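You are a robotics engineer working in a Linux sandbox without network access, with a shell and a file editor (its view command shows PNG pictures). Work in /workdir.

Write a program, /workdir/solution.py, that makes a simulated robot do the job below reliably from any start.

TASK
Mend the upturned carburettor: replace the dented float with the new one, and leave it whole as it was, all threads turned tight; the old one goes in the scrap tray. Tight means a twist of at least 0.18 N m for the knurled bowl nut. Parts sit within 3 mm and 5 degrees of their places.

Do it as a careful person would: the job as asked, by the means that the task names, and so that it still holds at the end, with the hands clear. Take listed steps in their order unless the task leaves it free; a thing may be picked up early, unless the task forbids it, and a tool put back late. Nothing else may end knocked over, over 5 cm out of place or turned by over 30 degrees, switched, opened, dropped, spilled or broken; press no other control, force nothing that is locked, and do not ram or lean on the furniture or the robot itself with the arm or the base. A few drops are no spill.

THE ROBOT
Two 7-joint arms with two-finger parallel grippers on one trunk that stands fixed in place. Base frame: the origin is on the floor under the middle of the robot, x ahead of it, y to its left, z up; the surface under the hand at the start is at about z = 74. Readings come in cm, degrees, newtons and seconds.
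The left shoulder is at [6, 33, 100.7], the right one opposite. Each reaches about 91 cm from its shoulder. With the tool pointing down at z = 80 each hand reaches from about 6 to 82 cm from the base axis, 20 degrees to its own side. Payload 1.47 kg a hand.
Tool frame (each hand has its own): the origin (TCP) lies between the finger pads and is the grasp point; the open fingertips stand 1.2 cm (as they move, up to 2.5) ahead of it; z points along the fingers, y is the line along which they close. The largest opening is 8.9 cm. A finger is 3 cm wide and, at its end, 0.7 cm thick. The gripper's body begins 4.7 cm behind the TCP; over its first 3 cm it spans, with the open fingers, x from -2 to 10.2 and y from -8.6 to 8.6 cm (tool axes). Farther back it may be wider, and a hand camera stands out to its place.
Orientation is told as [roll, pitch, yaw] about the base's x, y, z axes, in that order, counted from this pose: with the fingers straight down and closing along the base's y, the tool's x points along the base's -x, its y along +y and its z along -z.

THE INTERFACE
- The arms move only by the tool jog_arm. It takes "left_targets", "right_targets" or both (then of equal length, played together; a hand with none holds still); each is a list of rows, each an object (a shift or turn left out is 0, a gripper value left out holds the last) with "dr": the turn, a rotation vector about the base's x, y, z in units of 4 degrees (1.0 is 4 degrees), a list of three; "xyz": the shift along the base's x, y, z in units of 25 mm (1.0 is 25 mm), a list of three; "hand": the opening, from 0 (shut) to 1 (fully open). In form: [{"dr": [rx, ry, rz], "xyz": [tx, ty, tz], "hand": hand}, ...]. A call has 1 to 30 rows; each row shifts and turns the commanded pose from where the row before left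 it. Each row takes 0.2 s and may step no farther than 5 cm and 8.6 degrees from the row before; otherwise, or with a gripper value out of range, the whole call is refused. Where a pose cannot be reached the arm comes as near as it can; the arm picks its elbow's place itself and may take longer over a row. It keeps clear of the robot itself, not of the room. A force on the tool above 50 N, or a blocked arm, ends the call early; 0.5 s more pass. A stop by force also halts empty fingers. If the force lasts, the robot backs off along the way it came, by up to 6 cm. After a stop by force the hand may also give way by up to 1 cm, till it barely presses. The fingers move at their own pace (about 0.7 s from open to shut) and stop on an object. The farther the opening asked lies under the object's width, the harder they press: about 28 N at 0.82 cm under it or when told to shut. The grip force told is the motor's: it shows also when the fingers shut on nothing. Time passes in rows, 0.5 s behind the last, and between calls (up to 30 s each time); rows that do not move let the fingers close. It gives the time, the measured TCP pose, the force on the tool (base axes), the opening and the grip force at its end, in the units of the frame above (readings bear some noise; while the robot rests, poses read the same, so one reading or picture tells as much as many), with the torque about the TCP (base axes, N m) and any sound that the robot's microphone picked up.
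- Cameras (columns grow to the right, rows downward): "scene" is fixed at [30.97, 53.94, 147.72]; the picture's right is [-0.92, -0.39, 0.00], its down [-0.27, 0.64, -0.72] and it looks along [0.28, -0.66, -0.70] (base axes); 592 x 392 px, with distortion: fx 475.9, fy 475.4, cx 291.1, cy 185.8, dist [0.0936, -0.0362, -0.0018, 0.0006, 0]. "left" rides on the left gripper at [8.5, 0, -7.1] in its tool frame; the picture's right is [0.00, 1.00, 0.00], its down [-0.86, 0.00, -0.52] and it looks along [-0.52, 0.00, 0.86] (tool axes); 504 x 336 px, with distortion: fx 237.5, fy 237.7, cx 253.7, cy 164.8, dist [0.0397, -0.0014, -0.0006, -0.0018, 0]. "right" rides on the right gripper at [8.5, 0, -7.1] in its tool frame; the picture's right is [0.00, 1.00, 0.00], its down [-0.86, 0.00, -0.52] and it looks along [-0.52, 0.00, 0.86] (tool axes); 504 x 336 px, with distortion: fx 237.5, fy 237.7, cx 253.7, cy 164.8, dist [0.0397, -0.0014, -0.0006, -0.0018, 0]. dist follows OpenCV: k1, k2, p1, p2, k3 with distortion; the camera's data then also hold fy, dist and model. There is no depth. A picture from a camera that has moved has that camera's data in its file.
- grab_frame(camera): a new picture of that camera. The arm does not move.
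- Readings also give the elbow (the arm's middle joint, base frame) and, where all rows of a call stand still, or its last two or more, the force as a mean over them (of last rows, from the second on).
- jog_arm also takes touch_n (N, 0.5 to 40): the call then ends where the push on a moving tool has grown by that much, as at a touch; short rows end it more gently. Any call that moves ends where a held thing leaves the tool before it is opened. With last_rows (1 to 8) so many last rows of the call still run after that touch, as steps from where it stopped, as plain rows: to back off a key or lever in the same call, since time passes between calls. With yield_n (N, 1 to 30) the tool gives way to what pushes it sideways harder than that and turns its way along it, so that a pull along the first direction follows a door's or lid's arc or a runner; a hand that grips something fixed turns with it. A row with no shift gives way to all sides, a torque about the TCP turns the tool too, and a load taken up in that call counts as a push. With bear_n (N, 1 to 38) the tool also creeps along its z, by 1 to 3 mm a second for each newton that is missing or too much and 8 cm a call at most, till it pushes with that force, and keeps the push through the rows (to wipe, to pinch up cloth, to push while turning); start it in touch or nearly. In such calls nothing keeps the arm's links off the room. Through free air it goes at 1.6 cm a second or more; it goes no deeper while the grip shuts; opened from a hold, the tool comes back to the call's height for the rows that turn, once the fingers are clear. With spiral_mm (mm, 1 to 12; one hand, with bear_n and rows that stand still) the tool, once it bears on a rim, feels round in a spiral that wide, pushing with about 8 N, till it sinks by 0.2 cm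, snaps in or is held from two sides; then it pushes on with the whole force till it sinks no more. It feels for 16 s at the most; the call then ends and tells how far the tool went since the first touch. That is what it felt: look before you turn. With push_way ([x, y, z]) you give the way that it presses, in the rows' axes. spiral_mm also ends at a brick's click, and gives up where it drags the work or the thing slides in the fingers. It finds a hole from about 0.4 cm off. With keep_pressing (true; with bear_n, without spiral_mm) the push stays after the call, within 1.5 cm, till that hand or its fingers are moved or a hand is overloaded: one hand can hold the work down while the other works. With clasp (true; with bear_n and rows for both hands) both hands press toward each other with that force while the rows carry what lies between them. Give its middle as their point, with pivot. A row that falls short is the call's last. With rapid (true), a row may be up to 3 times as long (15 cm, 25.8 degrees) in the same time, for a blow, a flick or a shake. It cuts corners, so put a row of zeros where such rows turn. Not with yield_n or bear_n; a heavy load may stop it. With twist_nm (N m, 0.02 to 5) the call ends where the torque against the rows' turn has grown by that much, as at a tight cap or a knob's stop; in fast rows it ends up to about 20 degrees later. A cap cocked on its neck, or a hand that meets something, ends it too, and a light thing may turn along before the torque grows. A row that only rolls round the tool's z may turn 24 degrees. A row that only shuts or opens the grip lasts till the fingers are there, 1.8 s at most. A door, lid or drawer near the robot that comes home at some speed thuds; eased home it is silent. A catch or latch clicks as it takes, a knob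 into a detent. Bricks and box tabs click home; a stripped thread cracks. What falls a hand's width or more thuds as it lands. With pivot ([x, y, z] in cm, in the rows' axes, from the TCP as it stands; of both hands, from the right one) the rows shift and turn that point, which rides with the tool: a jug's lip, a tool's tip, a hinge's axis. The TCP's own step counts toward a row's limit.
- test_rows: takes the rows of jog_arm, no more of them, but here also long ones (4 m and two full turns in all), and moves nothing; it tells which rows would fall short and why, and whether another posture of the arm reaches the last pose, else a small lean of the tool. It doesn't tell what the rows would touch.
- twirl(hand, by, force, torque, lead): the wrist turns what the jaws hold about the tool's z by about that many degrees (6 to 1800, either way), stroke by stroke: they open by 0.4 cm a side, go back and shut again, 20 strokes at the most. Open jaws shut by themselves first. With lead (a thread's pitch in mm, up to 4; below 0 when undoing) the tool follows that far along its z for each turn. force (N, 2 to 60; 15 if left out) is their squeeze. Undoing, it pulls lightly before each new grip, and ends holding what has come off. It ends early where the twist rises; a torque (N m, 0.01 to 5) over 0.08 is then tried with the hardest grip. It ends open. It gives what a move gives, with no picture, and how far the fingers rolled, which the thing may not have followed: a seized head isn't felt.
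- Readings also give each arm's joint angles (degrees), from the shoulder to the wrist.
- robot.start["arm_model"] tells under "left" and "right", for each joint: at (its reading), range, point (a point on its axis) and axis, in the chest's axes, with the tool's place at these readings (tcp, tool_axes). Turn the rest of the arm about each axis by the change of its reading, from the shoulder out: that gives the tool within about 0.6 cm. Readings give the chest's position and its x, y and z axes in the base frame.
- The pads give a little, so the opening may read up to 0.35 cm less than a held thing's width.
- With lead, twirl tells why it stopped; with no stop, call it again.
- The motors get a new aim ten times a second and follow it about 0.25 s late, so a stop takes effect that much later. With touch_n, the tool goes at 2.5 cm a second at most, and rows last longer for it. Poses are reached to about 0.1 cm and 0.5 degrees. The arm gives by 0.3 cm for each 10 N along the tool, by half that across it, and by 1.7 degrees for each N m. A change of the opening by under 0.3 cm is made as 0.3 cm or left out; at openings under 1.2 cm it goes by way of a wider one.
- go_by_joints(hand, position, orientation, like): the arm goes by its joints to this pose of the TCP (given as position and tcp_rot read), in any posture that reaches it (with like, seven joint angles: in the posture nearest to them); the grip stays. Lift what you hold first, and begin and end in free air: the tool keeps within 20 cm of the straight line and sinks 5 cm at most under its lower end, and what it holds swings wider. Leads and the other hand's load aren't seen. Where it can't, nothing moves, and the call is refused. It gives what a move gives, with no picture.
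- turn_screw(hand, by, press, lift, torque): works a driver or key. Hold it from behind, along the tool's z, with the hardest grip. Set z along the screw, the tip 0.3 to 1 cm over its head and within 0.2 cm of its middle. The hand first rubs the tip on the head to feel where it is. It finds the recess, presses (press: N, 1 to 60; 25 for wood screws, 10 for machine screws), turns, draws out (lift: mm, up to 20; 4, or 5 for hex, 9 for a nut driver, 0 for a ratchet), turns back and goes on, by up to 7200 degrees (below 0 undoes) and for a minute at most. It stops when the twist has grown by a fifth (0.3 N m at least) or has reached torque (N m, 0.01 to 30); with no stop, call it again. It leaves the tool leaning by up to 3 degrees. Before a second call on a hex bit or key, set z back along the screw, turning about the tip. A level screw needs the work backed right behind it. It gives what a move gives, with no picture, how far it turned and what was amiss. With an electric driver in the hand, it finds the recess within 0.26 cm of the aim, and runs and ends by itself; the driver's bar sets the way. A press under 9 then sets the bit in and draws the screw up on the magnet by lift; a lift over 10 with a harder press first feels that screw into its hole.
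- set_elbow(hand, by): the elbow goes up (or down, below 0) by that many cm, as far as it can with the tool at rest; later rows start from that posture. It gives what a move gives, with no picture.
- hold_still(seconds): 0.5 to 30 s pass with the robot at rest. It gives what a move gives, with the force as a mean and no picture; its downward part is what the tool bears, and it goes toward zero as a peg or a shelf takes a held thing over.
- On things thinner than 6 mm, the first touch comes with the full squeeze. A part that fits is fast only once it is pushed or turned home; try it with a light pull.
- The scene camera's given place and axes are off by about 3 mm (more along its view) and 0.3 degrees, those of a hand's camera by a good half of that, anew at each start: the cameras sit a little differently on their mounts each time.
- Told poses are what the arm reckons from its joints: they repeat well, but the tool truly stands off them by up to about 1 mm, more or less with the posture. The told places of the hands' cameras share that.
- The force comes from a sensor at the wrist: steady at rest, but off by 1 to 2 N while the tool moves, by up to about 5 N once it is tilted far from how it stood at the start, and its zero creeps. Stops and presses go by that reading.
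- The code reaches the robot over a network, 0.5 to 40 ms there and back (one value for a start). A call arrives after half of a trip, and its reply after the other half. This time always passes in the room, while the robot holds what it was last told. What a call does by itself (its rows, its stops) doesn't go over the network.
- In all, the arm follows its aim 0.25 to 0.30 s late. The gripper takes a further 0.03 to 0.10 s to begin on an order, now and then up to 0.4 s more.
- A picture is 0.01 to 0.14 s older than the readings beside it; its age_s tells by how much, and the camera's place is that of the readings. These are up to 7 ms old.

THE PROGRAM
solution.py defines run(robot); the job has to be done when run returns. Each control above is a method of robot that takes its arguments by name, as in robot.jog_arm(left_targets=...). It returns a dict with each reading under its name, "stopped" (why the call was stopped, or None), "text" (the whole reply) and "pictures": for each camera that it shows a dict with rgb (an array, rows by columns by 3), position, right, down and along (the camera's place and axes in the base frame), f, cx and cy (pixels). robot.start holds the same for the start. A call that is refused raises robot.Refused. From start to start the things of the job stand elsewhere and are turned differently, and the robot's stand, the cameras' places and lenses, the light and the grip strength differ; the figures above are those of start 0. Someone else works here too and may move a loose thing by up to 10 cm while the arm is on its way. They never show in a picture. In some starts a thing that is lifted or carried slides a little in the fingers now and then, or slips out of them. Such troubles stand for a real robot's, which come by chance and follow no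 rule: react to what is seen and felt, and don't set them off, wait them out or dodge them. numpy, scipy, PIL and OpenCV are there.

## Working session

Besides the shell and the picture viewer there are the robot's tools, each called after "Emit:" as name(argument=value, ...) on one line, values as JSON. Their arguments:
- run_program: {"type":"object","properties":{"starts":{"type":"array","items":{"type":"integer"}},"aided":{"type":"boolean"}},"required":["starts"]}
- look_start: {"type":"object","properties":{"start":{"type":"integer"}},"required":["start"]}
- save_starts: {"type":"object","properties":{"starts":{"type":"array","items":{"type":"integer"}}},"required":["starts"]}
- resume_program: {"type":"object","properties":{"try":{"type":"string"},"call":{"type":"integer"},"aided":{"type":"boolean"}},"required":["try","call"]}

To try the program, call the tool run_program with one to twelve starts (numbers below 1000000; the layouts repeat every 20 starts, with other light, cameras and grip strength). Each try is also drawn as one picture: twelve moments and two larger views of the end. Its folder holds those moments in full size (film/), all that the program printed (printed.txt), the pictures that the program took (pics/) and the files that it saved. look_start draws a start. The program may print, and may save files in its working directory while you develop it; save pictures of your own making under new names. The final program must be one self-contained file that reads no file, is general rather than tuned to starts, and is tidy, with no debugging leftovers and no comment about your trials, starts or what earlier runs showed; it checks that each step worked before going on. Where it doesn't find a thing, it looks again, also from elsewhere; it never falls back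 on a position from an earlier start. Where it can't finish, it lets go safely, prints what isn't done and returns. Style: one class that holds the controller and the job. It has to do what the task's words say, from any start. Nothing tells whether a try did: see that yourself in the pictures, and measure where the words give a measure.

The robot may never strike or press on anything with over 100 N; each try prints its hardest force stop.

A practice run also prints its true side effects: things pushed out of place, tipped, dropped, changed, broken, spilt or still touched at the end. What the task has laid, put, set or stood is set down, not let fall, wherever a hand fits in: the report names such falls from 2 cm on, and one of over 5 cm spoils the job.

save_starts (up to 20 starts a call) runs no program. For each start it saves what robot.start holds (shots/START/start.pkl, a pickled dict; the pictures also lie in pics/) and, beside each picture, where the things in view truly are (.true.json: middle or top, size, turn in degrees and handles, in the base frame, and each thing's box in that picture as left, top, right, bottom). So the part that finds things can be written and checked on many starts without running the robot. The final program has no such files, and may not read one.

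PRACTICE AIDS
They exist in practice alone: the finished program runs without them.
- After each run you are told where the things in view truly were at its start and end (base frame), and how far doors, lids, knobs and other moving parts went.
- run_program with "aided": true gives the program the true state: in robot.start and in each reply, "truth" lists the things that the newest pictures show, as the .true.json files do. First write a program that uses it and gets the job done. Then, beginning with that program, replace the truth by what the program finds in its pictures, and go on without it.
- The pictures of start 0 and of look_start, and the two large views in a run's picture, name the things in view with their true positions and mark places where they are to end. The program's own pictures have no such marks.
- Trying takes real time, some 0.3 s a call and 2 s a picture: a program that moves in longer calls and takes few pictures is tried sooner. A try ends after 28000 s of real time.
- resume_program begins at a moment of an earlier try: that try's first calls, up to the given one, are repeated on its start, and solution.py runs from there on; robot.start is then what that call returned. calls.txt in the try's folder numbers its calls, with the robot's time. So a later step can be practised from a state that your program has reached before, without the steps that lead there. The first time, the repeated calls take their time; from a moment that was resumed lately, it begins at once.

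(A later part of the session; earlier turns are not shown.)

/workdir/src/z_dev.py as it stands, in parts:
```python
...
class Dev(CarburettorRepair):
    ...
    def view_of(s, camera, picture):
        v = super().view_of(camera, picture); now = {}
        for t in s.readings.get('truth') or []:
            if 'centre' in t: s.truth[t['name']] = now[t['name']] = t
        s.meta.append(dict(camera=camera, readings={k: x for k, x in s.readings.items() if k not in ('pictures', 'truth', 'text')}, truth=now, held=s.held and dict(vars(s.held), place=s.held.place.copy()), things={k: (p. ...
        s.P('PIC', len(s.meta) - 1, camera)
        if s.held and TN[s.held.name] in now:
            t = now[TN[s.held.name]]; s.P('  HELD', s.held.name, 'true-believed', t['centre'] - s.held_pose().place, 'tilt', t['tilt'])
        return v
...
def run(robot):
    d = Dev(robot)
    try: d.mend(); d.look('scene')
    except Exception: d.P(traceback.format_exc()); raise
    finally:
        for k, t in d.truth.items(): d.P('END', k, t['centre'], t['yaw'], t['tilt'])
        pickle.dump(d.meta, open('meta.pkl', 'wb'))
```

```bash
cd /workdir; sed -i "s/t\['yaw'\], t\['tilt'\])$/t.get('yaw'), t.get('tilt'))/; s/t\['tilt'\]/t.get('tilt')/g" src/z_dev.py; cat > lg.sh <<'EOF'
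#!/bin/bash
# compact log
sed -E 's/ +/ /g; s/\[ /[/g; s/ \]/]/g; s/stopped in row ([0-9]+) of [0-9]+:? ?/STOP\1 /; s/the force on the tool changed by as much.*/touch/; s/the torque grew by.*/twist/; s/, /,/g' /workdir/runs/$1/log.txt | grep -v 'settled\|PIC\|> find_part\|> look_round\|> first_f'
EOF
chmod +x lg.sh; ./lg.sh 013_start0 | head -120 | cut -c1-170
```

```text
> survey 
 J 7.5/11 l 27 [32.91 39.96 106.04 0. 0.2 194.5] F [0.0,-0.1,0.1] M 0.0 w 8.89 0.1 j [-7,4] e 127 
 J 13.4/22 r 27 [32.88 -39.92 106.1 -0.1 0. -194.5] F [0.0,0.0,-0.1] M 0.0 w 8.89 0.1 j [11,13] e 126 
 < find_part <[62.83 -19.11 76.9] ax[0. 0. 1.] m0.83 s2.43>
> set_aside nut 
 > locate nut 
 J 20.1/34 r 17 [56.9 -5.06 93.98 0.2 -0.1 -241.4] F [0.0,0.0,-0.1] M 0.0 w 8.89 0.0 j [23,92] e 126 
 J 23.1/41 r 12 [56.92 -5.18 93.97 0.2 0.1 -61.5] F [0.0,0.1,0.1] M 0.01 w 8.89 0.0 j [2,-80] e 125 
 < find_part <[56.96 -5.03 88.3] ax[0. 0. 1.] m0.70 s1.44>
 LOC nut <[56.96 -5.03 88.3] ax[0. 0. 1.] m0.70 s1.44> tilt 0 err [-0.04 0.07 0.] true tilt 0 stand <[56.9 -5.08 76.55] ax[0. 0. 1.] m0.60 s1.24>
 > pick_up nut 
 J 25.3/47 r 5 [56.86 -5.09 93.99 -0.1 0. -151.1] F [-0.2,-0.1,0.0] M 0.0 w 4.05 0.1 j [13,5] e 126 
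 J 27.1/52 r 6 [56.86 -5.07 93.44 -0.1 0. -151.1] F [0.1,-0.2,0.1] M 0.0 w 4.05 0.0 j [13,5] e 126 
 J 29.3/58 r 8 {'touch_n': 5} [56.88 -5.04 90.45 -0.1 0. -151.1] F [0.0,-0.1,0.2] M 0.0 w 4.05 0.0 j [14,5] e 125 
 > unscrew_nut [56.9 -5.08 90.48 0. 0. -151.25] 
 J 30.2/59 r 1 [56.88 -5.04 90.45 -0.1 0. -151.1] F [0.0,0.0,0.3] M 0.0 w 3.56 0.1 j [14,5] e 125 
 J 32.0/62 r 6 [56.95 -5.16 90.48 0.1 0. -271.3] F [-0.2,0.0,0.0] M -0.01 w 3.56 0.0 j [29,120] e 125 
 J 32.9/65 r 1 [56.98 -5.12 90.5 0. 0. -271.4] F [2.5,0.1,0.1] M -0.04 w 2.55 27.9 j [29,120] e 125 
 J 36.1/80 r 13 [56.94 -5. 90.57 0.1 0.2 -31.3] F [2.1,1.6,-0.2] M -0.02 w 2.55 27.4 j [-1,-108] e 124 
 J 37.2/84 r 9 {'touch_n': 3} [56.94 -5. 90.57 0.1 0.3 -31.2] F [0.4,-0.1,0.5] M 0.0 w 2.55 28.0 j [-1,-108] e 124 stopped in row 3 (right hand): touch
 J 38.2/87 r 1 [56.98 -5.13 90.57 0.1 0.3 -31.2] F [0.0,0.1,0.1] M -0.01 w 3.56 0.1 j [-1,-109] e 124 
 J 41.4/91 r 13 [56.98 -5.15 90.58 0. 0. -271.5] F [0.1,-0.2,0.0] M 0.0 w 3.56 0.1 j [31,119] e 125 
 J 42.3/94 r 1 [57. -5.12 90.57 0. 0. -271.5] F [1.4,0.7,0.0] M -0.02 w 2.55 27.0 j [31,119] e 125 
 J 45.6/112 r 13 [56.91 -5.04 90.66 0.1 0.1 -31.1] F [1.1,1.8,-0.5] M -0.03 w 2.55 27.5 j [1,-109] e 124 
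 J 46.8/118 r 9 {'touch_n': 3} [56.91 -5.04 90.66 0. 0.1 -31.1] F [0.4,0.5,0.0] M 0.02 w 2.55 27.4 j [1,-109] e 124 stopped in row 4 (right hand): touch
 J 47.8/120 r 1 [56.95 -5.1 90.65 0. 0.1 -31.1] F [0.0,-0.1,-0.1] M 0.0 w 3.56 0.1 j [1,-109] e 124 
 J 50.9/125 r 13 [56.85 -5.07 90.68 -0.2 0.1 -271.3] F [-0.1,0.1,-0.1] M 0.0 w 3.56 0.1 j [32,119] e 125 
 J 51.9/128 r 1 [56.97 -5.12 90.66 -0.3 0. -271.3] F [2.2,0.3,0.0] M -0.03 w 2.55 27.7 j [32,119] e 125 
 J 55.0/141 r 13 [56.9 -5.01 90.76 0.2 0.1 -31.] F [0.2,1.6,0.1] M 0.0 w 2.55 27.7 j [2,-110] e 125 
 J 56.4/145 r 9 {'touch_n': 3} [56.9 -5.01 90.76 0.1 0.1 -31.2] F [-0.1,1.1,0.0] M 0.02 w 2.55 27.8 j [2,-110] e 125 stopped in row 4 (right hand): touch
 J 57.3/147 r 1 [56.96 -5.13 90.77 0.1 0.1 -31.2] F [-0.2,0.1,0.0] M -0.01 w 3.56 0.0 j [2,-110] e 125 
 J 60.5/151 r 13 [56.94 -5.11 90.81 0. 0. -271.3] F [-0.1,-0.1,0.0] M 0.0 w 3.56 0.0 j [33,118] e 125 
 J 61.4/155 r 1 [56.97 -5.11 90.8 0. 0. -271.3] F [1.0,0.3,0.1] M -0.03 w 2.55 28.0 j [33,118] e 125 
 J 64.6/167 r 13 [56.92 -5.01 90.91 0.1 0.2 -31.4] F [0.4,1.6,0.1] M 0.01 w 2.55 27.5 j [2,-110] e 125 
 J 65.8/171 r 9 {'touch_n': 3} [56.92 -5.01 90.91 0.1 0.2 -31.5] F [-0.2,1.0,0.1] M 0.01 w 2.55 27.6 j [3,-110] e 125 stopped in row 3 (right hand): touch
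 J 66.7/174 r 1 [56.83 -5.14 90.85 0.1 0.2 -31.5] F [-0.3,0.0,0.0] M -0.01 w 3.56 0.0 j [2,-110] e 125 
 J 69.9/179 r 13 [56.9 -5.12 90.77 0. 0. -271.4] F [-0.1,-0.1,0.0] M -0.01 w 3.56 0.0 j [33,118] e 125 
 J 70.8/181 r 1 [56.95 -5.13 90.78 -0.1 0. -271.4] F [1.7,0.2,0.1] M -0.04 w 2.55 27.5 j [33,118] e 125 
 J 74.1/194 r 13 [56.88 -5.02 90.88 0.2 0.2 -31.] F [-0.3,1.9,0.1] M 0.02 w 2.53 27.6 j [3,-110] e 125 
 J 75.3/198 r 9 {'touch_n': 3} [56.88 -5.02 90.88 0.2 0.2 -31.2] F [-0.4,1.1,0.1] M 0.0 w 2.53 27.8 j [3,-110] e 125 stopped in row 3 (right hand): touch
 J 76.2/201 r 1 [56.94 -5.13 90.87 0.2 0.2 -31.2] F [-0.1,0.1,0.0] M 0.0 w 3.56 0.1 j [3,-110] e 125 
 J 79.5/207 r 13 [56.95 -5.11 90.87 0.1 0. -271.2] F [-0.3,0.0,0.0] M 0.0 w 3.56 0.1 j [34,118] e 125 
 J 80.7/211 r 1 [56.96 -5.08 90.88 0. 0. -271.3] F [0.9,0.5,0.0] M -0.03 w 2.53 25.0 j [34,118] e 125 
 J 83.8/224 r 13 [56.92 -5.04 90.97 0.1 0.2 -31.3] F [0.1,0.1,0.7] M 0.01 w 2.53 25.3 j [3,-110] e 125 
 J 85.0/229 r 9 {'touch_n': 3} [56.92 -5.04 90.97 0.1 0.1 -31.4] F [-0.3,-0.1,0.0] M 0.01 w 2.53 25.3 j [3,-110] e 125 stopped in row 3 (right hand): touch
 J 86.0/231 r 1 [56.92 -5.04 90.97 0.1 0.1 -31.4] F [-0.2,0.0,0.1] M -0.01 w 3.56 0.1 j [3,-110] e 125 
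 J 89.1/236 r 13 [56.89 -5.04 90.99 -0.1 -0.1 -271.3] F [-0.3,-0.3,-0.1] M 0.0 w 3.56 0.1 j [34,118] e 125 
 J 90.0/239 r 1 [56.94 -5.09 90.99 -0.2 -0.1 -271.3] F [0.8,-0.7,0.0] M -0.02 w 2.53 25.4 j [34,118] e 125 
 J 93.2/253 r 13 [56.92 -5.04 91.09 0.1 0.2 -31.2] F [0.1,-0.8,0.0] M 0.02 w 2.53 25.5 j [4,-111] e 125 
 J 94.4/257 r 9 {'touch_n': 3} [56.92 -5.04 91.09 0.1 0.2 -31.4] F [-0.7,-0.9,-0.3] M 0.02 w 2.53 25.2 j [4,-110] e 125 stopped in row 4 (right hand): touch
 J 95.4/259 r 1 [56.92 -5.04 91.1 0.1 0.2 -31.4] F [-0.2,-0.3,-0.2] M 0.0 w 3.56 0.1 j [4,-110] e 125 
 J 98.5/265 r 13 [56.92 -5.07 91.1 0. 0.1 -271.5] F [-0.4,-0.3,-0.1] M 0.0 w 3.56 0.1 j [34,118] e 125 
 J 99.5/268 r 1 [56.95 -5.09 91.1 0. 0.1 -271.5] F [0.5,-0.3,-0.1] M -0.02 w 2.53 25.2 j [34,118] e 125 
 J 102.6/282 r 13 [56.9 -5.04 91.19 0.1 0. -31.1] F [-0.7,1.0,0.4] M 0.0 w 2.53 25.0 j [4,-111] e 125 
 J 103.8/286 r 9 {'touch_n': 3} [56.9 -5.04 91.19 0.1 0. -31.3] F [-0.8,0.0,0.1] M 0.02 w 2.53 25.0 j [4,-110] e 125 stopped in row 3 (right hand): touch
 J 104.7/288 r 1 [56.91 -5.04 91.19 0.2 0. -31.3] F [-0.1,-0.3,0.2] M -0.01 w 3.56 0.1 j [4,-110] e 125 
 J 107.9/292 r 13 [56.94 -5.1 91.22 0. 0.1 -271.5] F [-0.1,-0.6,0.2] M 0.0 w 3.56 0.0 j [34,118] e 125 
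 J 108.8/296 r 1 [56.93 -5.07 91.22 -0.1 0.1 -271.5] F [1.6,0.6,0.5] M -0.02 w 2.53 24.8 j [34,118] e 125 
 J 112.0/310 r 13 [56.92 -5.04 91.32 0.1 0.1 -31.2] F [-0.1,-0.5,-0.1] M 0.01 w 2.53 25.3 j [4,-111] e 125 
 J 113.2/314 r 9 {'touch_n': 3} [56.92 -5.04 91.32 0.1 0.1 -31.4] F [-0.4,-0.2,-0.6] M 0.01 w 2.53 25.0 j [4,-111] e 125 stopped in row 3 (right hand): touch
 J 114.1/316 r 1 [56.92 -5.04 91.33 0.1 0.1 -31.4] F [-0.4,-0.1,-0.3] M 0.0 w 3.56 0.1 j [4,-111] e 125 
 J 117.3/320 r 13 [56.91 -5.04 91.14 0. -0.1 -271.2] F [-0.3,-0.3,0.0] M 0.0 w 3.56 0.0 j [34,118] e 125 
 J 118.2/323 r 1 [56.93 -5.05 91.15 0. -0.1 -271.2] F [0.6,-0.1,0.0] M -0.01 w 2.53 24.8 j [34,118] e 125 
 J 121.4/335 r 13 [56.92 -5.02 91.33 0. -0.1 -31.1] F [0.0,-0.5,-0.5] M 0.0 w 2.53 25.1 j [4,-111] e 125 
 J 123.7/342 r 9 {'touch_n': 3} [56.93 -5.13 92.21 0. -0.1 -31.3] F [-0.2,-0.4,-0.7] M -0.01 w 2.53 25.0 j [4,-111] e 125 
 J 125.3/345 r 5 {'touch_n': 7} [56.86 -5.12 94.06 0. -0.1 -31.3] F [-0.3,-0.3,-0.5] M 0.0 w 2.53 25.4 j [4,-111] e 125 
 > park 
 > set_down [15] 
 < first_feasible [41.07 -7.03 77.15 0. 0. -23.39]
 J 127.2/351 r 6 [41.07 -7.05 94.02 0. 0.2 -23.3] F [-0.1,-0.1,-0.2] M 0.0 w 2.53 25.1 j [0,-123] e 130 
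 J 129.6/356 r 9 [41.01 -7.08 81.15 0. 0.2 -23.4] F [-0.4,-0.3,-0.3] M 0.0 w 2.53 25.3 j [2,-113] e 129 
 J 131.3/361 r 6 {'touch_n': 4} [41.12 -7. 78.38 0. 0.2 -23.3] F [-0.2,-0.3,-0.3] M 0.01 w 2.53 25.0 j [4,-110] e 128 
 J 134.1/369 r 16 {'touch_n': 2} [41.16 -7. 76.82 0. 0.2 -23.4] F [-0.2,-0.6,0.0] M 0.0 w 2.53 25.1 j [5,-108] e 127 stopped in row 11 (right hand): touch
 J 135.1/370 r 1 [41.15 -7. 76.82 0. 0.2 -23.4] F [-0.3,-0.3,0.1] M 0.01 w 3.56 0.0 j [5,-108] e 127 
 J 136.0/372 r 2 [41.08 -7.06 79.21 0. 0.1 -23.4] F [-0.4,-0.3,-0.1] M 0.0 w 3.56 0.0 j [3,-111] e 128 
> set_aside bowl 
 > locate bowl 
 J 137.6/374 r 5 [41.06 -7.04 93.98 0. 0.2 -23.3] F [-0.2,-0.3,-0.3] M 0.0 w 3.56 0.0 j [0,-123] e 130 
 J 139.7/377 r 8 [56.98 -5.16 93.99 0.2 -0.1 -61.3] F [-0.2,-0.2,0.1] M 0.0 w 8.89 0.1 j [5,-82] e 125 
 J 142.7/382 r 12 [56.94 -5.11 93.99 -0.1 0.2 -241.3] F [-0.4,-0.3,-0.2] M 0.01 w 8.89 0.1 j [27,91] e 126 
 < find_part <[56.87 -5.03 85.8] ax[0. 0. 1.] m0.76 s1.53>
 LOC bowl <[56.87 -5.03 85.8] ax[0. 0. 1.] m0.76 s1.53> tilt 0 err [-0.13 0.07 0.] true tilt 0 stand <[56.84 -5.1 76.55] ax[0. 0. 1.] m0.65 s1.31>
 > pick_up bowl 
 J 144.7/386 r 5 [56.86 -5.15 94.02 -0.2 0. -151.1] F [-0.5,-0.6,-0.2] M 0.01 w 7.0 0.1 j [17,4] e 126 
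 J 146.4/388 r 6 [56.83 -5.15 91.71 -0.2 0. -151.4] F [-0.5,-0.4,-0.1] M 0.01 w 7.0 0.0 j [17,4] e 125 
 J 149.6/393 r 13 {'touch_n': 5} [56.85 -5.16 86.56 -0.2 0. -151.4] F [-0.2,-0.2,0.1] M 0.01 w 7.0 0.0 j [17,5] e 124 
 J 151.3/397 r 1 [56.84 -5.15 86.57 -0.2 0. -150.9] F [-0.4,-0.1,0.1] M 0.01 w 5.37 16.0 j [17,4] e 124 
 J 154.7/405 r 14 {'touch_n': 7} [56.88 -5.12 92.28 -0.2 0.1 -150.9] F [-0.2,-0.1,-0.6] M 0.0 w 5.32 15.3 j [17,4] e 126 
 > park 
 > set_down [15] 
 < first_feasible [41.92 -17.03 76.87 0. 0. -156.04]
 J 155.5/408 r 1 [56.82 -5.16 94.04 -0.2 0. -150.9] F [-0.3,-0.1,-0.8] M 0.0 w 5.32 15.5 j [17,3] e 126 
 J 157.4/413 r 7 [41.89 -17.14 94.06 -0.1 -0.1 -156.] F [-0.6,0.0,-0.5] M 0.0 w 5.32 15.9 j [11,-3] e 130 
 J 159.8/418 r 9 [41.95 -17.13 80.85 -0.1 -0.1 -156.] F [-0.4,-0.4,-0.5] M 0.01 w 5.32 16.2 j [11,0] e 130 
 J 161.5/422 r 6 {'touch_n': 4} [41.94 -16.99 78.94 -0.1 -0.1 -156.] F [-0.4,-0.1,-0.6] M 0.0 w 5.32 16.4 j [11,2] e 129 stopped in row 6 (right hand): touch
 !! set_down RuntimeError('something lies where the bowl was to go')
 !! park RuntimeError('something lies where the bowl was to go')
!! set_aside RuntimeError('something lies where the bowl was to go')
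> let_go 
 J 163.7/427 r 8 [41.96 -17. 78.96 -0.1 -0.1 -156.] F [-0.4,-0.2,-0.6] M 0.01 w 5.32 15.6 j [11,2] e 129 
 J 167.0/435 r 14 {'touch_n': 7} [41.93 -17.02 84.6 -0.1 -0.1 -156.] F [-0.3,-0.2,-0.8] M 0.0 w 5.32 16.0 j [11,-1] e 130 
 J 168.5/439 r 4 [41.93 -17.08 93.99 -0.1 -0.1 -156.] F [-0.3,-0.1,-0.7] M 0.01 w 5.32 16.2 j [11,-3] e 130 
 J 171.7/448 r 13 [45.05 -8.01 94.05 0.2 0. -237.3] F [-0.1,-0.3,-0.7] M 0.0 w 5.32 16.1 j [11,90] e 130 
 HELD bowl true-believed [0.11 -0.12 -2.69] tilt 0
 J 174.5/457 r 11 [44.98 -8.03 93.91 0. 0. -57.6] F [-0.3,0.0,-0.6] M 0.01 w 5.32 16.6 j [11,-90] e 130 
 HELD bowl true-believed [0.06 -0.04 -2.65] tilt 0
 > park 
 > set_down [15] 
 < first_feasible [42.05 -17.07 76.87 0. 0. -56.04]
 J 176.7/465 r 4 [41.98 -17.08 93.95 0. 0.1 -55.7] F [-0.4,0.0,-0.6] M 0.01 w 5.32 15.5 j [7,-104] e 130 
 J 179.1/470 r 9 [42.03 -17.06 80.87 -0.1 0. -55.6] F [-0.3,0.0,-0.5] M 0.01 w 5.32 16.0 j [7,-100] e 130 
 J 180.7/474 r 6 {'touch_n': 4} [42.05 -17.04 79.22 -0.2 0. -55.9] F [-0.5,-0.3,0.4] M 0.0 w 5.32 15.8 j [8,-98] e 129 stopped in row 5 (right hand): touch
 !! set_down RuntimeError('something lies where the bowl was to go')
 !! park RuntimeError('something lies where the bowl was to go')
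 J 184.0/483 r 14 {'touch_n': 7} [42.05 -17.07 84.86 -0.1 0. -55.9] F [-0.4,-0.2,-0.5] M 0.01 w 5.32 16.3 j [8,-101] e 130 
 J 185.4/487 r 4 [41.97 -17.11 94.03 -0.2 0.1 -55.9] F [-0.2,0.0,-0.6] M 0.01 w 5.32 15.6 j [8,-104] e 130 
 J 187.1/490 r 6 [44.95 -7.97 93.95 0. -0.1 -57.6] F [-0.4,-0.2,-0.4] M 0.0 w 5.32 15.5 j [12,-90] e 130 
 HELD bowl true-believed [0.09 0. -2.59] tilt 0
 J 189.9/498 r 11 [45.04 -7.95 94.07 0.2 0.1 -237.2] F [-0.4,-0.1,-0.6] M 0.01 w 5.32 16.4 j [13,90] e 130 
 HELD bowl true-believed [0.12 -0.18 -2.61] tilt 0
```

```bash
cd /workdir && for s in 0 14 8; do echo == $s; ./lg.sh 013_start$s | grep -n 'LOC\|!! [sf][eci][tr]\|HELD\|< first\|< tight' | cut -c1-175; done
```

```text
== 0
10: LOC nut <[56.96 -5.03 88.3] ax[0. 0. 1.] m0.70 s1.44> tilt 0 err [-0.04 0.07 0.] true tilt 0 stand <[56.9 -5.08 76.55] ax[0. 0. 1.] m0.60 s1.24>
69: < first_feasible [41.07 -7.03 77.15 0. 0. -23.39]
82: LOC bowl <[56.87 -5.03 85.8] ax[0. 0. 1.] m0.76 s1.53> tilt 0 err [-0.13 0.07 0.] true tilt 0 stand <[56.84 -5.1 76.55] ax[0. 0. 1.] m0.65 s1.31>
91: < first_feasible [41.92 -17.03 76.87 0. 0. -156.04]
96: !! set_down RuntimeError('something lies where the bowl was to go')
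98:!! set_aside RuntimeError('something lies where the bowl was to go')
104: HELD bowl true-believed [0.11 -0.12 -2.69] tilt 0
106: HELD bowl true-believed [0.06 -0.04 -2.65] tilt 0
109: < first_feasible [42.05 -17.07 76.87 0. 0. -56.04]
113: !! set_down RuntimeError('something lies where the bowl was to go')
118: HELD bowl true-believed [0.09 0. -2.59] tilt 0
120: HELD bowl true-believed [0.12 -0.18 -2.61] tilt 0
123: < first_feasible [41.95 -16.93 76.87 0. 0. -236.04]
127: !! set_down RuntimeError('something lies where the bowl was to go')
138: LOC bowl <[41.94 -17.01 75.8] ax[0. 0. 1.] m0.50 s1.22> tilt 0 err [-0.16 0.09 -0.] true tilt 0 stand <[57.04 -5.01 76.55] ax[0. 0. 1.] m0.78 s1.19>
140: < first_feasible [41.94 -17.01 76.58 0. 0. -66.02]
148: < first_feasible [40.02 2.94 76.91 0. 0. -73.36]
163: LOC dented float <[56.85 -5.04 85.5] ax[0. 0. 1.] m0.53 s1.25> tilt 0 err [-0.15 0.06 -0.] true tilt 0 stand <[56.83 -5.1 76.55] ax[0. 0. 1.] m0.64 s1.29>
172: < first_feasible [41.96 -17.02 76.95 0. 0.2 -156.04]
186: LOC dented float <[42.04 -16.96 75.1] ax[0. 0. 1.] m0.66 s1.42> tilt 0 err [-0.06 0.04 0.] true tilt 0 stand <[57.1 -4.92 76.55] ax[0. 0. 1.] m0.00 s0.70>
188: < first_feasible [42.04 -16.96 76.76 0. 0. 35.8]
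197: HELD dented float true-believed [-0.02 0.02 -0.07] tilt 0
199: HELD dented float true-believed [-0.08 -0.13 -0.07] tilt 0
200: LOC scrap tray <[53.81 14.34 77.1] ax[0. 0. 1.] m0.42 s1.16> tilt 0 err [0.01 -0.06 0.] true tilt 0 stand <[57.1 -4.92 76.55] ax[0. 0. 1.] m0.00 s0.70>
203: < first_feasible [53.81 14.36 79.21 0. -0.1 258.68]
215: LOC dented float <[53.79 14.2 77.3] ax[0. 0. 1.] m0.78 s1.62> tilt 0 err [-0.01 -0. 0.] true tilt 0 stand <[57.1 -4.92 76.55] ax[0. 0. 1.] m0.00 s0.70>
223: LOC new float <[62.89 -19.02 76.9] ax[0. 0. 1.] m0.58 s1.34> tilt 0 err [-0.11 0.08 -0.] true tilt 0 stand <[56.77 -4.81 76.55] ax[0. 0. 1.] m0.41 s0.73>
225: < first_feasible [62.89 -19.02 78.56 0. 0. -136.19]
234: HELD new float true-believed [0.07 -0.08 0.02] tilt 0
236: HELD new float true-believed [0.02 -0.1 0.01] tilt 0
237: LOC carburettor <[56.84 -5.12 76.55] ax[0. 0. 1.] m0.64 s1.29> tilt 0 err [-0.16 -0.02 -5.65] true tilt 0 stand <[56.84 -5.12 76.55] ax[0. 0. 1.] m0.64 s1.29>
261: LOC bowl <[39.96 2.97 75.8] ax[0. 0. 1.] m0.63 s1.32> tilt 0 err [-0.14 0.07 -0.] true tilt 0 stand <[56.88 -5.14 76.55] ax[0. 0. 1.] m0.00 s0.58>
263: < first_feasible [39.96 2.97 76.58 0. 0. -43.35]
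272: HELD bowl true-believed [0.09 -0.17 0.03] tilt 0
274: HELD bowl true-believed [0. 0.01 0.01] tilt 0
275: LOC carburettor <[56.84 -5.12 76.55] ax[0. 0. 1.] m0.59 s1.24> tilt 0 err [-0.16 -0.02 -5.65] true tilt 0 stand <[56.84 -5.12 76.55] ax[0. 0. 1.] m0.59 s1.24>
300: LOC nut <[41.08 -6.97 74.7] ax[0. 0. 1.] m0.58 s1.26> tilt 0 err [-0.12 0.03 0.] true tilt 0 stand <[57.01 -5.08 76.55] ax[0. 0. 1.] m0.72 s1.00>
302: < first_feasible [41.08 -6.97 76.88 0. 0. -53.43]
312: !! fetch RuntimeError('the nut slipped out of the fingers')
313:!! screw_nut_on RuntimeError('the nut slipped out of the fingers')
327: LOC nut <[38.04 -11.04 74.7] ax[0. 0. 1.] m0.58 s1.41> tilt 0 err [-0.16 0.06 -0.] true tilt 180 stand <[57.06 -5.06 76.55] ax[0. 0. 1.] m0.64 s1.00>
329: < first_feasible [38.04 -11.04 76.88 0. 0. -55.58]
338: HELD nut true-believed [0.13 -0.14 0.05] tilt 180
340: HELD nut true-believed [0.03 -0.01 0.02] tilt 179
341: LOC carburettor <[56.84 -5.12 76.55] ax[0. 0. 1.] m0.62 s1.28> tilt 0 err [-0.16 -0.02 -5.65] true tilt 0 stand <[56.84 -5.12 76.55] ax[0. 0. 1.] m0.62 s1.28>
355:!! screw_nut_on RuntimeError('the fingers did not close on the nut')
378: LOC nut <[70.26 -62.99 75.25] ax[0.36 -0.93 -0.02] m0.40 s0.82> tilt 91 err [13.36 -57.89 -13.05] true tilt 180 stand <[56.85 -5.12 76.55] ax[0. 0. 1.] m0.58 s1.25>
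380: !! first_feasible RuntimeError('there is no room or reach to handle the nut')
382: !! fetch RuntimeError('there is no room or reach to handle the nut')
383:!! screw_nut_on RuntimeError('there is no room or reach to handle the nut')
394: LOC nut <[70.24 -62.99 75.26] ax[0.34 -0.94 -0.02] m0.39 s0.83> tilt 91 err [13.34 -57.89 -13.04] true tilt 180 stand <[56.85 -5.12 76.55] ax[0. 0. 1.] m0.58 s1.25>
396: !! first_feasible RuntimeError('there is no room or reach to handle the nut')
398: !! fetch RuntimeError('there is no room or reach to handle the nut')
399:!! screw_nut_on RuntimeError('there is no room or reach to handle the nut')
410: LOC nut <[70.22 -62.93 75.26] ax[0.26 -0.97 -0.04] m0.39 s0.90> tilt 92 err [13.32 -57.83 -13.04] true tilt 180 stand <[56.85 -5.12 76.55] ax[0. 0. 1.] m0.58 s1.25>
412: !! first_feasible RuntimeError('there is no room or reach to handle the nut')
414: !! fetch RuntimeError('there is no room or reach to handle the nut')
415:!! screw_nut_on RuntimeError('there is no room or reach to handle the nut')
426: LOC nut <[70.21 -63.04 75.26] ax[0.28 -0.96 -0.02] m0.40 s0.84> tilt 91 err [13.31 -57.94 -13.04] true tilt 180 stand <[56.85 -5.12 76.55] ax[0. 0. 1.] m0.58 s1.25>
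428: !! first_feasible RuntimeError('there is no room or reach to handle the nut')
430: !! fetch RuntimeError('there is no room or reach to handle the nut')
431:!! screw_nut_on RuntimeError('there is no room or reach to handle the nut')
442: LOC nut <[70.22 -62.94 75.26] ax[0.29 -0.96 -0.03] m0.39 s0.86> tilt 92 err [13.32 -57.84 -13.04] true tilt 180 stand <[56.85 -5.12 76.55] ax[0. 0. 1.] m0.58 s1.25>
444: !! first_feasible RuntimeError('there is no room or reach to handle the nut')
446: !! fetch RuntimeError('there is no room or reach to handle the nut')
447:!! screw_nut_on RuntimeError('there is no room or reach to handle the nut')
458: LOC nut <[70.22 -62.99 75.26] ax[0.37 -0.93 -0.02] m0.39 s0.86> tilt 91 err [13.32 -57.89 -13.04] true tilt 180 stand <[56.85 -5.12 76.55] ax[0. 0. 1.] m0.58 s1.25>
460: !! first_feasible RuntimeError('there is no room or reach to handle the nut')
462: !! fetch RuntimeError('there is no room or reach to handle the nut')
463:!! screw_nut_on RuntimeError('there is no room or reach to handle the nut')
== 14
11: LOC nut <[66.84 3.2 88.3] ax[0. 0. 1.] m0.73 s1.47> tilt 0 err [-0.06 -0. 0.] true tilt 0 stand <[66.82 3.18 76.55] ax[0. 0. 1.] m0.60 s1.28>
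70: < first_feasible [49.5 2.95 77.2 0. -0.1 265.41]
83: LOC bowl <[66.8 3.29 85.8] ax[0. 0. 1.] m0.68 s1.45> tilt 0 err [-0. -0.01 0.] true tilt 0 stand <[66.8 3.24 76.55] ax[0. 0. 1.] m0.53 s1.20>
92: < first_feasible [49.54 12.98 76.94 0. 0.2 155.31]
107: LOC dented float <[66.78 3.29 85.5] ax[0. 0. 1.] m0.64 s1.33> tilt 0 err [-0.02 -0.01 -0.] true tilt 0 stand <[66.81 3.23 76.55] ax[0. 0. 1.] m0.60 s1.33>
117: HELD dented float true-believed [0.04 -0.06 -0.05] tilt 0
119: HELD dented float true-believed [-0.01 -0.03 -0.08] tilt 0
120: LOC scrap tray <[64.59 22.1 77.1] ax[0. 0. 1.] m0.53 s1.26> tilt 0 err [-0.01 0. 0.] true tilt 0 stand <[66.81 3.23 76.55] ax[0. 0. 1.] m0.60 s1.33>
123: < first_feasible [64.61 22.17 79.24 0. -0.1 249.47]
135: LOC dented float <[64.48 21.95 77.3] ax[0. 0. 1.] m0.84 s1.71> tilt 0 err [-0.02 -0.05 -0.] true tilt 0 stand <[66.71 1.67 76.55] ax[0. 0. 1.] m0.00 s0.61>
143: LOC new float <[66.8 -20.17 75.94] ax[-0.01 -0.58 0.82] m0.80 s1.67> tilt 35 err [0. 0.03 -0.06] true tilt 39 stand <[66.9 3.56 76.55] ax[0. 0. 1.] m0.00 s0.76>
145: < first_feasible [66.79 -21.14 77.28 0. 36. -90.87]
153: < first_feasible [49.51 -12.92 77.08 0. 0.83 -95.31]
167: LOC new float <[49.48 -13.1 74.9] ax[0.55 -0.71 0.45] m0.50 s1.06> tilt 63 err [-0.02 -0.2 -0.2] true tilt 0 stand <[66.93 3.54 76.55] ax[0. 0. 1.] m0.00 s0.62>
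169: < first_feasible [49.48 -13.1 76.56 0. 0. 127.69]
177: < first_feasible [48.07 -6.13 76.88 0. 54. 137.07]
190: LOC new float <[49.68 -7.93 74.8] ax[-0.49 0.74 0.46] m0.50 s1.07> tilt 62 err [-0.02 -0.03 -0.3] true tilt 0 stand <[66.93 3.54 76.55] ax[0. 0. 1.] m0.00 s0.62>
192: !! first_feasible RuntimeError('there is no room or reach to handle the new float')
194: !! fetch RuntimeError('there is no room or reach to handle the new float')
195:!! fit RuntimeError('there is no room or reach to handle the new float')
206: LOC new float <[49.78 -8.06 75.03] ax[0.6 -0.66 0.46] m0.55 s1.12> tilt 63 err [0.08 -0.16 -0.07] true tilt 0 stand <[67.02 3.54 76.55] ax[0. 0. 1.] m0.00 s0.56>
208: < first_feasible [49.78 -8.06 76.69 0. 0. 132.21]
212: !! fetch RuntimeError('the new float is no longer where it was seen')
213:!! fit RuntimeError('the new float is no longer where it was seen')
230: LOC new float <[48.42 -3.16 75.1] ax[0.59 -0.66 0.46] m0.48 s1.09> tilt 62 err [0.02 -0.16 0.] true tilt 0 stand <[67. 3.44 76.55] ax[0. 0. 1.] m0.00 s0.58>
232: < first_feasible [48.42 -3.16 76.76 0. 0. 131.96]
240: < first_feasible [48.53 -8.07 76.88 0. 54. 136.01]
262: LOC new float <[49.85 -9.69 74.82] ax[-0.47 0.72 0.51] m0.46 s1.06> tilt 59 err [-0.15 0.01 -0.28] true tilt 0 stand <[67.06 3.5 76.55] ax[0. 0. 1.] m0.00 s0.61>
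264: !! first_feasible RuntimeError('there is no room or reach to handle the new float')
266: !! fetch RuntimeError('there is no room or reach to handle the new float')
267:!! fit RuntimeError('there is no room or reach to handle the new float')
278: LOC new float <[50. -9.82 75.12] ax[0.69 -0.56 0.45] m0.45 s1.05> tilt 63 err [-0. -0.12 0.02] true tilt 0 stand <[67.05 3.48 76.55] ax[0. 0. 1.] m0.00 s0.59>
280: < first_feasible [50.2 -9.98 76.76 0. -9. 141.11]
288: < first_feasible [44.43 -4.77 76.88 0. 54. 115.]
304: LOC new float <[46.54 -8.67 75.] ax[0.57 -0.68 0.47] m0.54 s1.12> tilt 62 err [0.04 -0.17 -0.1] true tilt 0 stand <[67.07 3.44 76.55] ax[0. 0. 1.] m0.00 s0.54>
306: < first_feasible [46.54 -8.67 76.66 0. 0. 129.99]
314: < first_feasible [41.47 -2.81 76.88 0. 54. 114.22]
330: LOC new float <[42.5 -6.45 75.1] ax[0. 0. 1.] m0.46 s1.03> tilt 0 err [-0.1 -0.05 -0.] true tilt 0 stand <[67.07 3.44 76.55] ax[0. 0. 1.] m0.00 s0.54>
332: < first_feasible [42.5 -6.45 76.76 0. 0. 42.78]
341: HELD new float true-believed [0.06 0.16 0.09] tilt 0
343: HELD new float true-believed [-0.01 -0.04 0.07] tilt 0
344: LOC carburettor <[66.83 3.2 76.55] ax[0. 0. 1.] m0.69 s1.48> tilt 0 err [-0.07 -0.1 -5.65] true tilt 0 stand <[66.83 3.2 76.55] ax[0. 0. 1.] m0.69 s1.48>
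368: LOC bowl <[49.6 12.82 75.8] ax[0. 0. 1.] m0.45 s1.09> tilt 0 err [0. -0.08 -0.] true tilt 0 stand <[67.15 3.16 76.55] ax[0. 0. 1.] m0.26 s0.69>
370: < first_feasible [49.6 12.82 76.58 0. 0. 65.16]
379: HELD bowl true-believed [0.01 0.16 0.] tilt 0
381: HELD bowl true-believed [-0.08 -0.04 0.08] tilt 0
382: LOC carburettor <[66.84 3.18 76.55] ax[0. 0. 1.] m0.63 s1.36> tilt 0 err [-0.06 -0.12 -5.65] true tilt 0 stand <[66.84 3.18 76.55] ax[0. 0. 1.] m0.63 s1.36>
410: LOC nut <[49.53 2.85 74.7] ax[0. 0. 1.] m0.61 s1.30> tilt 0 err [0.03 -0.15 0.] true tilt 0 stand <[67.06 3.3 76.55] ax[0. 0. 1.] m0.60 s1.02>
412: < first_feasible [49.53 2.85 76.88 0. 0. 280.29]
421: HELD nut true-believed [0.06 0.09 0.08] tilt 1
423: HELD nut true-believed [-0.08 -0.03 0.14] tilt 1
424: LOC carburettor <[66.84 3.19 76.55] ax[0. 0. 1.] m0.60 s1.28> tilt 0 err [-0.06 -0.11 -5.65] true tilt 0 stand <[66.84 3.19 76.55] ax[0. 0. 1.] m0.60 s1.28>
488: < tighten_nut 0.280
500: LOC dented float <[64.61 21.86 77.3] ax[0. 0. 1.] m0.83 s1.70> tilt 0 err [0.11 -0.14 -0.] true tilt 0 stand <[66.77 1.61 76.55] ax[0. 0. 1.] m0.00 s0.60>
== 8
10: LOC nut <[62.55 0.96 88.3] ax[0. 0. 1.] m0.64 s1.36> tilt 0 err [0.05 -0.04 0.] true tilt 0 stand <[62.57 0.94 76.55] ax[0. 0. 1.] m0.60 s1.20>
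69: < first_feasible [45. 1. 77.05 0. 0.1 -38.92]
82: LOC bowl <[62.58 1. 85.8] ax[0. 0. 1.] m0.70 s1.40> tilt 0 err [0.08 -0. 0.] true tilt 0 stand <[62.5 0.96 76.55] ax[0. 0. 1.] m0.58 s1.20>
91: < first_feasible [45.9 10.95 76.87 0. 0.2 -152.27]
107: LOC dented float <[62.5 0.95 85.5] ax[0. 0. 1.] m0.60 s1.26> tilt 0 err [0. -0.05 -0.] true tilt 0 stand <[62.49 0.91 76.55] ax[0. 0. 1.] m0.58 s1.30>
117: HELD dented float true-believed [0.02 0.06 -0.01] tilt 0
119: HELD dented float true-believed [-0. 0.06 0.02] tilt 0
120: LOC scrap tray <[61.73 17.19 77.1] ax[0. 0. 1.] m0.50 s1.22> tilt 0 err [0.13 -0.11 0.] true tilt 0 stand <[62.49 0.91 76.55] ax[0. 0. 1.] m0.58 s1.30>
123: < first_feasible [61.73 17.19 79.31 0. 0.1 264.16]
135: LOC dented float <[61.8 17.17 77.3] ax[0. 0. 1.] m0.80 s1.60> tilt 0 err [0. -0.03 -0.] true tilt 0 stand <[62.59 0.75 76.55] ax[0. 0. 1.] m0.38 s0.60>
143: LOC new float <[70.74 -24.97 76.1] ax[0.89 -0.46 0.01] m0.75 s1.69> tilt 90 err [0.04 0.03 -0.] true tilt 90 stand <[62.59 0.75 76.55] ax[0. 0. 1.] m0.38 s0.60>
145: < first_feasible [70.97 -25.09 77.73 0. -9. -207.62]
152: !! fetch RuntimeError('the new float slipped out of the fingers')
153:!! fit RuntimeError('the new float slipped out of the fingers')
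164: LOC new float <[69.9 -23.77 76.22] ax[0.84 -0.26 0.49] m0.86 s1.77> tilt 61 err [0. 0.03 0.02] true tilt 61 stand <[62.41 1.38 76.55] ax[0. 0. 1.] m0.00 s0.62>
166: < first_feasible [70.53 -23.97 77.8 0. -9. -197.19]
174: < first_feasible [42.84 -11.2 76.91 0. 52.08 -230.75]
193: LOC new float <[43.68 -12.12 75.23] ax[0.66 0.56 0.5] m0.53 s1.10> tilt 60 err [0.08 -0.02 0.13] true tilt 0 stand <[62.73 1.22 76.55] ax[0. 0. 1.] m0.40 s0.72>
195: < first_feasible [43.88 -11.96 76.87 0. -9. -139.98]
203: < first_feasible [38.78 -8.62 76.93 0. 51.02 -122.72]
219: LOC new float <[40.67 -5.87 75.12] ax[0.65 0.55 0.52] m0.46 s1.07> tilt 59 err [0.07 0.03 0.02] true tilt 0 stand <[62.76 1.17 76.55] ax[0. 0. 1.] m0.47 s0.69>
221: < first_feasible [40.87 -5.7 76.75 0. -9. -139.72]
229: < first_feasible [43.38 -11.16 76.95 0. 49.81 -149.7]
248: LOC new float <[46.94 -9.6 75.15] ax[-0. 0.88 0.47] m0.53 s1.13> tilt 62 err [0.14 0.1 0.05] true tilt 0 stand <[62.6 1.18 76.55] ax[0. 0. 1.] m0.67 s0.90>
250: !! first_feasible RuntimeError('there is no room or reach to handle the new float')
252: !! fetch RuntimeError('there is no room or reach to handle the new float')
253:!! fit RuntimeError('there is no room or reach to handle the new float')
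264: LOC new float <[46.79 -9.7 75.07] ax[-0.55 -0.65 0.53] m0.52 s1.02> tilt 58 err [-0.01 -0. -0.03] true tilt 0 stand <[62.7 1.12 76.55] ax[0. 0. 1.] m0.42 s0.92>
266: !! first_feasible RuntimeError('there is no room or reach to handle the new float')
268: !! fetch RuntimeError('there is no room or reach to handle the new float')
269:!! fit RuntimeError('there is no room or reach to handle the new float')
283: LOC new float <[47.23 -9.63 76.23] ax[-0.06 0.9 0.43] m0.57 s1.13> tilt 64 err [0.43 0.07 1.13] true tilt 0 stand <[62.61 1.19 76.55] ax[0. 0. 1.] m0.70 s0.91>
285: !! first_feasible RuntimeError('there is no room or reach to handle the new float')
287: !! fetch RuntimeError('there is no room or reach to handle the new float')
288:!! fit RuntimeError('there is no room or reach to handle the new float')
302: LOC new float <[47.18 -9.62 76.23] ax[-0.06 0.9 0.43] m0.55 s1.07> tilt 65 err [0.38 0.08 1.13] true tilt 0 stand <[62.57 1.16 76.55] ax[0. 0. 1.] m0.60 s0.88>
304: !! first_feasible RuntimeError('there is no room or reach to handle the new float')
306: !! fetch RuntimeError('there is no room or reach to handle the new float')
307:!! fit RuntimeError('there is no room or reach to handle the new float')
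318: LOC new float <[46.96 -9.86 74.67] ax[-0.32 0.94 0.1] m0.52 s0.99> tilt 85 err [0.16 -0.16 -0.43] true tilt 0 stand <[62.66 1.11 76.55] ax[0. 0. 1.] m0.43 s0.94>
320: !! first_feasible RuntimeError('there is no room or reach to handle the new float')
322: !! fetch RuntimeError('there is no room or reach to handle the new float')
323:!! fit RuntimeError('there is no room or reach to handle the new float')
340: LOC new float <[47.02 -9.61 75.34] ax[0.05 0.88 0.48] m0.52 s1.09> tilt 61 err [0.22 0.09 0.24] true tilt 0 stand <[62.63 1.18 76.55] ax[0. 0. 1.] m0.64 s0.87>
342: !! first_feasible RuntimeError('there is no room or reach to handle the new float')
344: !! fetch RuntimeError('there is no room or reach to handle the new float')
345:!! fit RuntimeError('there is no room or reach to handle the new float')
359: LOC new float <[46.99 -9.59 75.19] ax[0.02 0.88 0.48] m0.50 s1.10> tilt 61 err [0.19 0.11 0.09] true tilt 0 stand <[62.63 1.22 76.55] ax[0. 0. 1.] m0.70 s0.86>
361: !! first_feasible RuntimeError('there is no room or reach to handle the new float')
363: !! fetch RuntimeError('there is no room or reach to handle the new float')
364:!! fit RuntimeError('there is no room or reach to handle the new float')
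```

```bash
cd /workdir && ./lg.sh 013_start0 | sed -n '303,318p;341,378p' | cut -c1-260; ./lg.sh 013_start8 | sed -n '146,156p' | cut -c1-300
```

```text
 J 430.4/1001 r 1 [41.06 -7.03 93.98 0. 0.1 -53.4] F [-0.2,0.1,-0.2] M 0.01 w 4.11 0.0 j [48,-89] e 130 
 J 432.9/1005 r 10 [41.08 -6.98 79.77 0. 0.1 -53.5] F [-0.1,0.2,-0.2] M 0.01 w 4.11 0.1 j [52,-94] e 128 
 J 435.2/1009 r 8 {'touch_n': 5} [41.04 -7. 76.87 -0.1 0. -53.5] F [-0.1,0.1,-0.1] M 0.02 w 4.11 0.0 j [51,-96] e 128 
 J 436.1/1011 r 1 [41.05 -7. 76.89 -0.1 0. -53.5] F [-0.2,0.0,0.4] M 0.01 w 2.53 25.7 j [51,-96] e 128 
 J 438.6/1017 r 9 {'touch_n': 7} [41.06 -6.99 80.3 -0.1 0.1 -53.5] F [-0.2,0.0,-0.8] M 0.01 w 2.53 25.7 j [51,-93] e 129 
 > locate carburettor 
 J 440.2/1020 r 5 [41.03 -7.05 94.07 -0.1 0.1 -53.4] F [-0.3,0.1,-0.2] M 0.01 w 2.11 2.1 j [51,-89] e 130 ['heard: thud']
 !! look_round RuntimeError('the nut slipped out of the fingers')
 !! locate RuntimeError('the nut slipped out of the fingers')
 !! fetch RuntimeError('the nut slipped out of the fingers')
!! screw_nut_on RuntimeError('the nut slipped out of the fingers')
> let_go 
 J 440.6/1021 r 8 [41.05 -7.02 94.06 -0.1 0.1 -53.4] F [-0.2,0.1,-0.2] M 0.01 w 1.52 0.1 j [51,-89] e 130 stopped in row 1 (right hand): the held thing left the tool; the commanded pose is now the measured one 
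 J 441.5/1022 r 1 [41.05 -7.02 94.06 -0.1 0.1 -53.4] F [-0.2,0.1,-0.3] M 0.01 w 2.53 0.1 j [51,-89] e 130 
 J 442.3/1023 r 1 [41.04 -7.02 94.06 -0.1 0.1 -53.4] F [-0.3,0.2,-0.3] M 0.01 w 2.53 0.0 j [51,-89] e 130 
> screw_nut_on 
 LOC carburettor <[56.84 -5.12 76.55] ax[0. 0. 1.] m0.62 s1.28> tilt 0 err [-0.16 -0.02 -5.65] true tilt 0 stand <[56.84 -5.12 76.55] ax[0. 0. 1.] m0.62 s1.28>
 > check_hold 
 > lower_onto_post -31.265 
 J 472.2/1082 r 11 [56.79 -5.1 94.06 0.1 -0.1 -31.5] F [0.1,0.2,-0.3] M 0.02 w 2.6 26.8 j [50,-127] e 125 
 J 473.9/1085 r 6 [56.74 -5.19 93.41 0.1 -0.1 -31.6] F [-0.1,0.1,-0.7] M 0.02 w 2.6 26.9 j [50,-127] e 125 
 J 475.3/1087 r 4 {'touch_n': 3} [56.79 -5.01 92.43 0.1 -0.1 -31.1] F [0.1,0.0,-0.6] M 0.01 w 2.6 27.0 j [51,-128] e 125 
 J 478.4/1094 r 12 {'touch_n': 2} [56.82 -5.06 90.47 0.1 -0.1 -31.1] F [0.0,0.1,-0.1] M 0.02 w 2.6 27.3 j [51,-128] e 125 stopped in row 12 (right hand): touch
 < lower_onto_post [56.8 -5.1 90.77 0. 0. -31.27]
 > start_thread [56.8 -5.1 90.47 0. 0. -31.27] 
 J 483.4/1123 r 21 {'bear_n': 3,'twist_nm': 0.12} [56.9 -5.16 90.47 -0.1 0. -271.4] F [1.0,-1.9,2.1] M 0.05 w 2.6 26.6 j [74,98] e 122 
 J 484.8/1130 r 9 {'touch_n': 3} [56.89 -5.15 90.48 -0.1 0.1 -271.1] F [1.5,-2.1,-0.1] M 0.02 w 2.6 26.8 j [74,98] e 122 stopped in row 4 (right hand): touch
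 J 485.7/1132 r 1 [56.85 -5.06 90.46 -0.1 0.1 -271.1] F [-0.2,-0.2,-0.1] M 0.02 w 3.56 0.0 j [74,98] e 122 
 J 489.0/1137 r 13 [56.83 -5.05 90.83 -0.1 0. -31.] F [-0.2,-0.1,-0.2] M 0.02 w 3.56 0.0 j [44,-126] e 125 
 J 490.2/1141 r 1 [56.85 -5.04 91.08 0.2 -0.2 -31.] F [-0.9,-0.5,3.1] M 0.03 w 1.76 6.8 j [44,-126] e 125 
!! screw_nut_on RuntimeError('the fingers did not close on the nut')
> let_go 
 J 492.3/1153 r 8 [56.86 -5.04 91.08 0.2 -0.2 -31.] F [-0.9,-0.4,3.1] M 0.02 w 1.76 6.5 j [44,-126] e 125 
 J 493.3/1157 r 1 [56.75 -5.05 90.87 0.2 -0.1 -31.] F [0.2,0.0,0.2] M 0.01 w 2.73 0.1 j [44,-126] e 125 
 J 494.2/1160 r 2 [56.81 -5.05 93.75 0.2 -0.2 -31.] F [-0.2,0.0,-0.6] M 0.01 w 2.73 0.1 j [44,-125] e 126 
> screw_nut_on 
 > fetch nut carburettor 
 > locate nut [56.84 -5.12 76.55] 
 J 495.6/1162 r 4 [56.85 -5.08 93.81 -0.1 0.4 -61.2] F [-0.1,0.0,-0.3] M 0.02 w 8.89 0.1 j [46,-96] e 126 
 J 498.6/1168 r 12 [56.89 -5.15 93.98 0. -0.2 -241.3] F [0.0,0.2,-0.1] M 0.01 w 8.89 0.0 j [69,73] e 124 
 < find_part None
 J 503.1/1176 r 17 [59.42 -49.99 93.95 0.2 0.1 -287.6] F [0.1,0.0,-0.2] M 0.01 w 8.89 0.0 j [33,69] e 124 
 J 505.9/1180 r 11 [59.55 -49.98 94.11 0. -0.1 -107.8] F [-0.1,0.1,-0.1] M 0.01 w 8.89 0.1 j [10,-98] e 126 
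 < find_part <[60.44 -51.68 75.36] ax[0.6 0.72 0.33] m0.39 s0.84>
 J 508.2/1185 r 3 [60.41 -51.62 93.99 0.1 -0.1 -108.5] F [-0.3,0.0,-0.3] M 0.01 w 8.89 0.1 j [8,-99] e 126 
 J 511.2/1190 r 12 [60.39 -51.74 93.97 -0.3 0. -289.] F [0.0,0.0,-0.2] M 0.02 w 8.89 0.1 j [29,68] e 123 
 < find_part None
 J 514.0/1197 r 5 [67.5 -53.98 93.97 0.1 -0.1 -288.9] F [-0.2,0.0,-0.1] M 0.01 w 8.89 0.0 j [11,72] e 117 
 J 517.0/1202 r 12 [67.48 -54.02 93.98 0.2 0.1 -109.1] F [0.1,0.1,-0.2] M 0.02 w 8.89 0.1 j [-2,-99] e 120 
 < find_part <[70.22 -63.08 75.28] ax[0.48 -0.87 -0.08] m0.38 s0.84>
 J 519.8/1209 r 5 [67.97 -62.04 94.04 -0.1 0.1 -115.1] F [0.1,-0.1,0.0] M 0.01 w 8.89 0.1 j [-14,-98] e 115 
 J 522.6/1214 r 11 [68.1 -62.07 94.02 -0.1 0. -295.2] F [0.1,0.0,0.0] M 0.01 w 8.89 0.0 j [-7,77] e 113 
 < find_part <[70.26 -62.99 75.25] ax[0.36 -0.93 -0.02] m0.40 s0.82>
 LOC nut <[70.26 -62.99 75.25] ax[0.36 -0.93 -0.02] m0.40 s0.82> tilt 91 err [13.36 -57.89 -13.05] true tilt 180 stand <[56.85 -5.12 76.55] ax[0. 0. 1.] m0.58 s1.25>
 J 234.3/537 r 16 [71.59 -25.38 94. -0.1 -8.8 -207.6] F [0.0,0.2,0.7] M 0.0 w 5.81 0.1 j [2,34] e 113 
 J 236.6/541 r 9 [71.55 -25.36 81.37 -0.1 -8.9 -207.5] F [0.0,-0.1,0.0] M -0.01 w 5.81 0.1 j [0,34] e 113 
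 J 239.3/546 r 10 {'touch_n': 5} [70.93 -25.11 77.81 -0.1 -8.9 -207.4] F [0.0,-0.1,0.2] M 0.0 w 5.81 0.1 j [0,34] e 113 
 J 240.3/547 r 1 [71.02 -25.12 77.81 -0.1 -8.9 -207.5] F [-0.4,-0.4,0.2] M -0.01 w 4.21 13.9 j [0,34] e 112 
 J 242.2/552 r 11 {'touch_n': 7} [70.99 -25.04 80.65 -0.1 -8.8 -207.5] F [-0.1,-0.1,0.3] M -0.01 w 3.67 0.0 j [0,34] e 114 stopped in row 8 (right hand): the held thing left the tool; the commanded pose is now the measured one 
 !! pick_up RuntimeError('the new float slipped out of the fingers')
 !! fetch RuntimeError('the new float slipped out of the fingers')
!! fit RuntimeError('the new float slipped out of the fingers')
> let_go 
 J 244.4/555 r 8 [70.99 -25.04 80.65 -0.1 -8.9 -207.5] F [-0.3,0.0,0.1] M -0.01 w 3.67 0.0 j [0,34] e 113 
 J 245.4/556 r 1 [70.99 -25.04 80.65 -0.1 -8.9 -207.5] F [-0.1,0.0,0.2] M -0.01 w 4.68 0.0 j [0,34] e 113 
```

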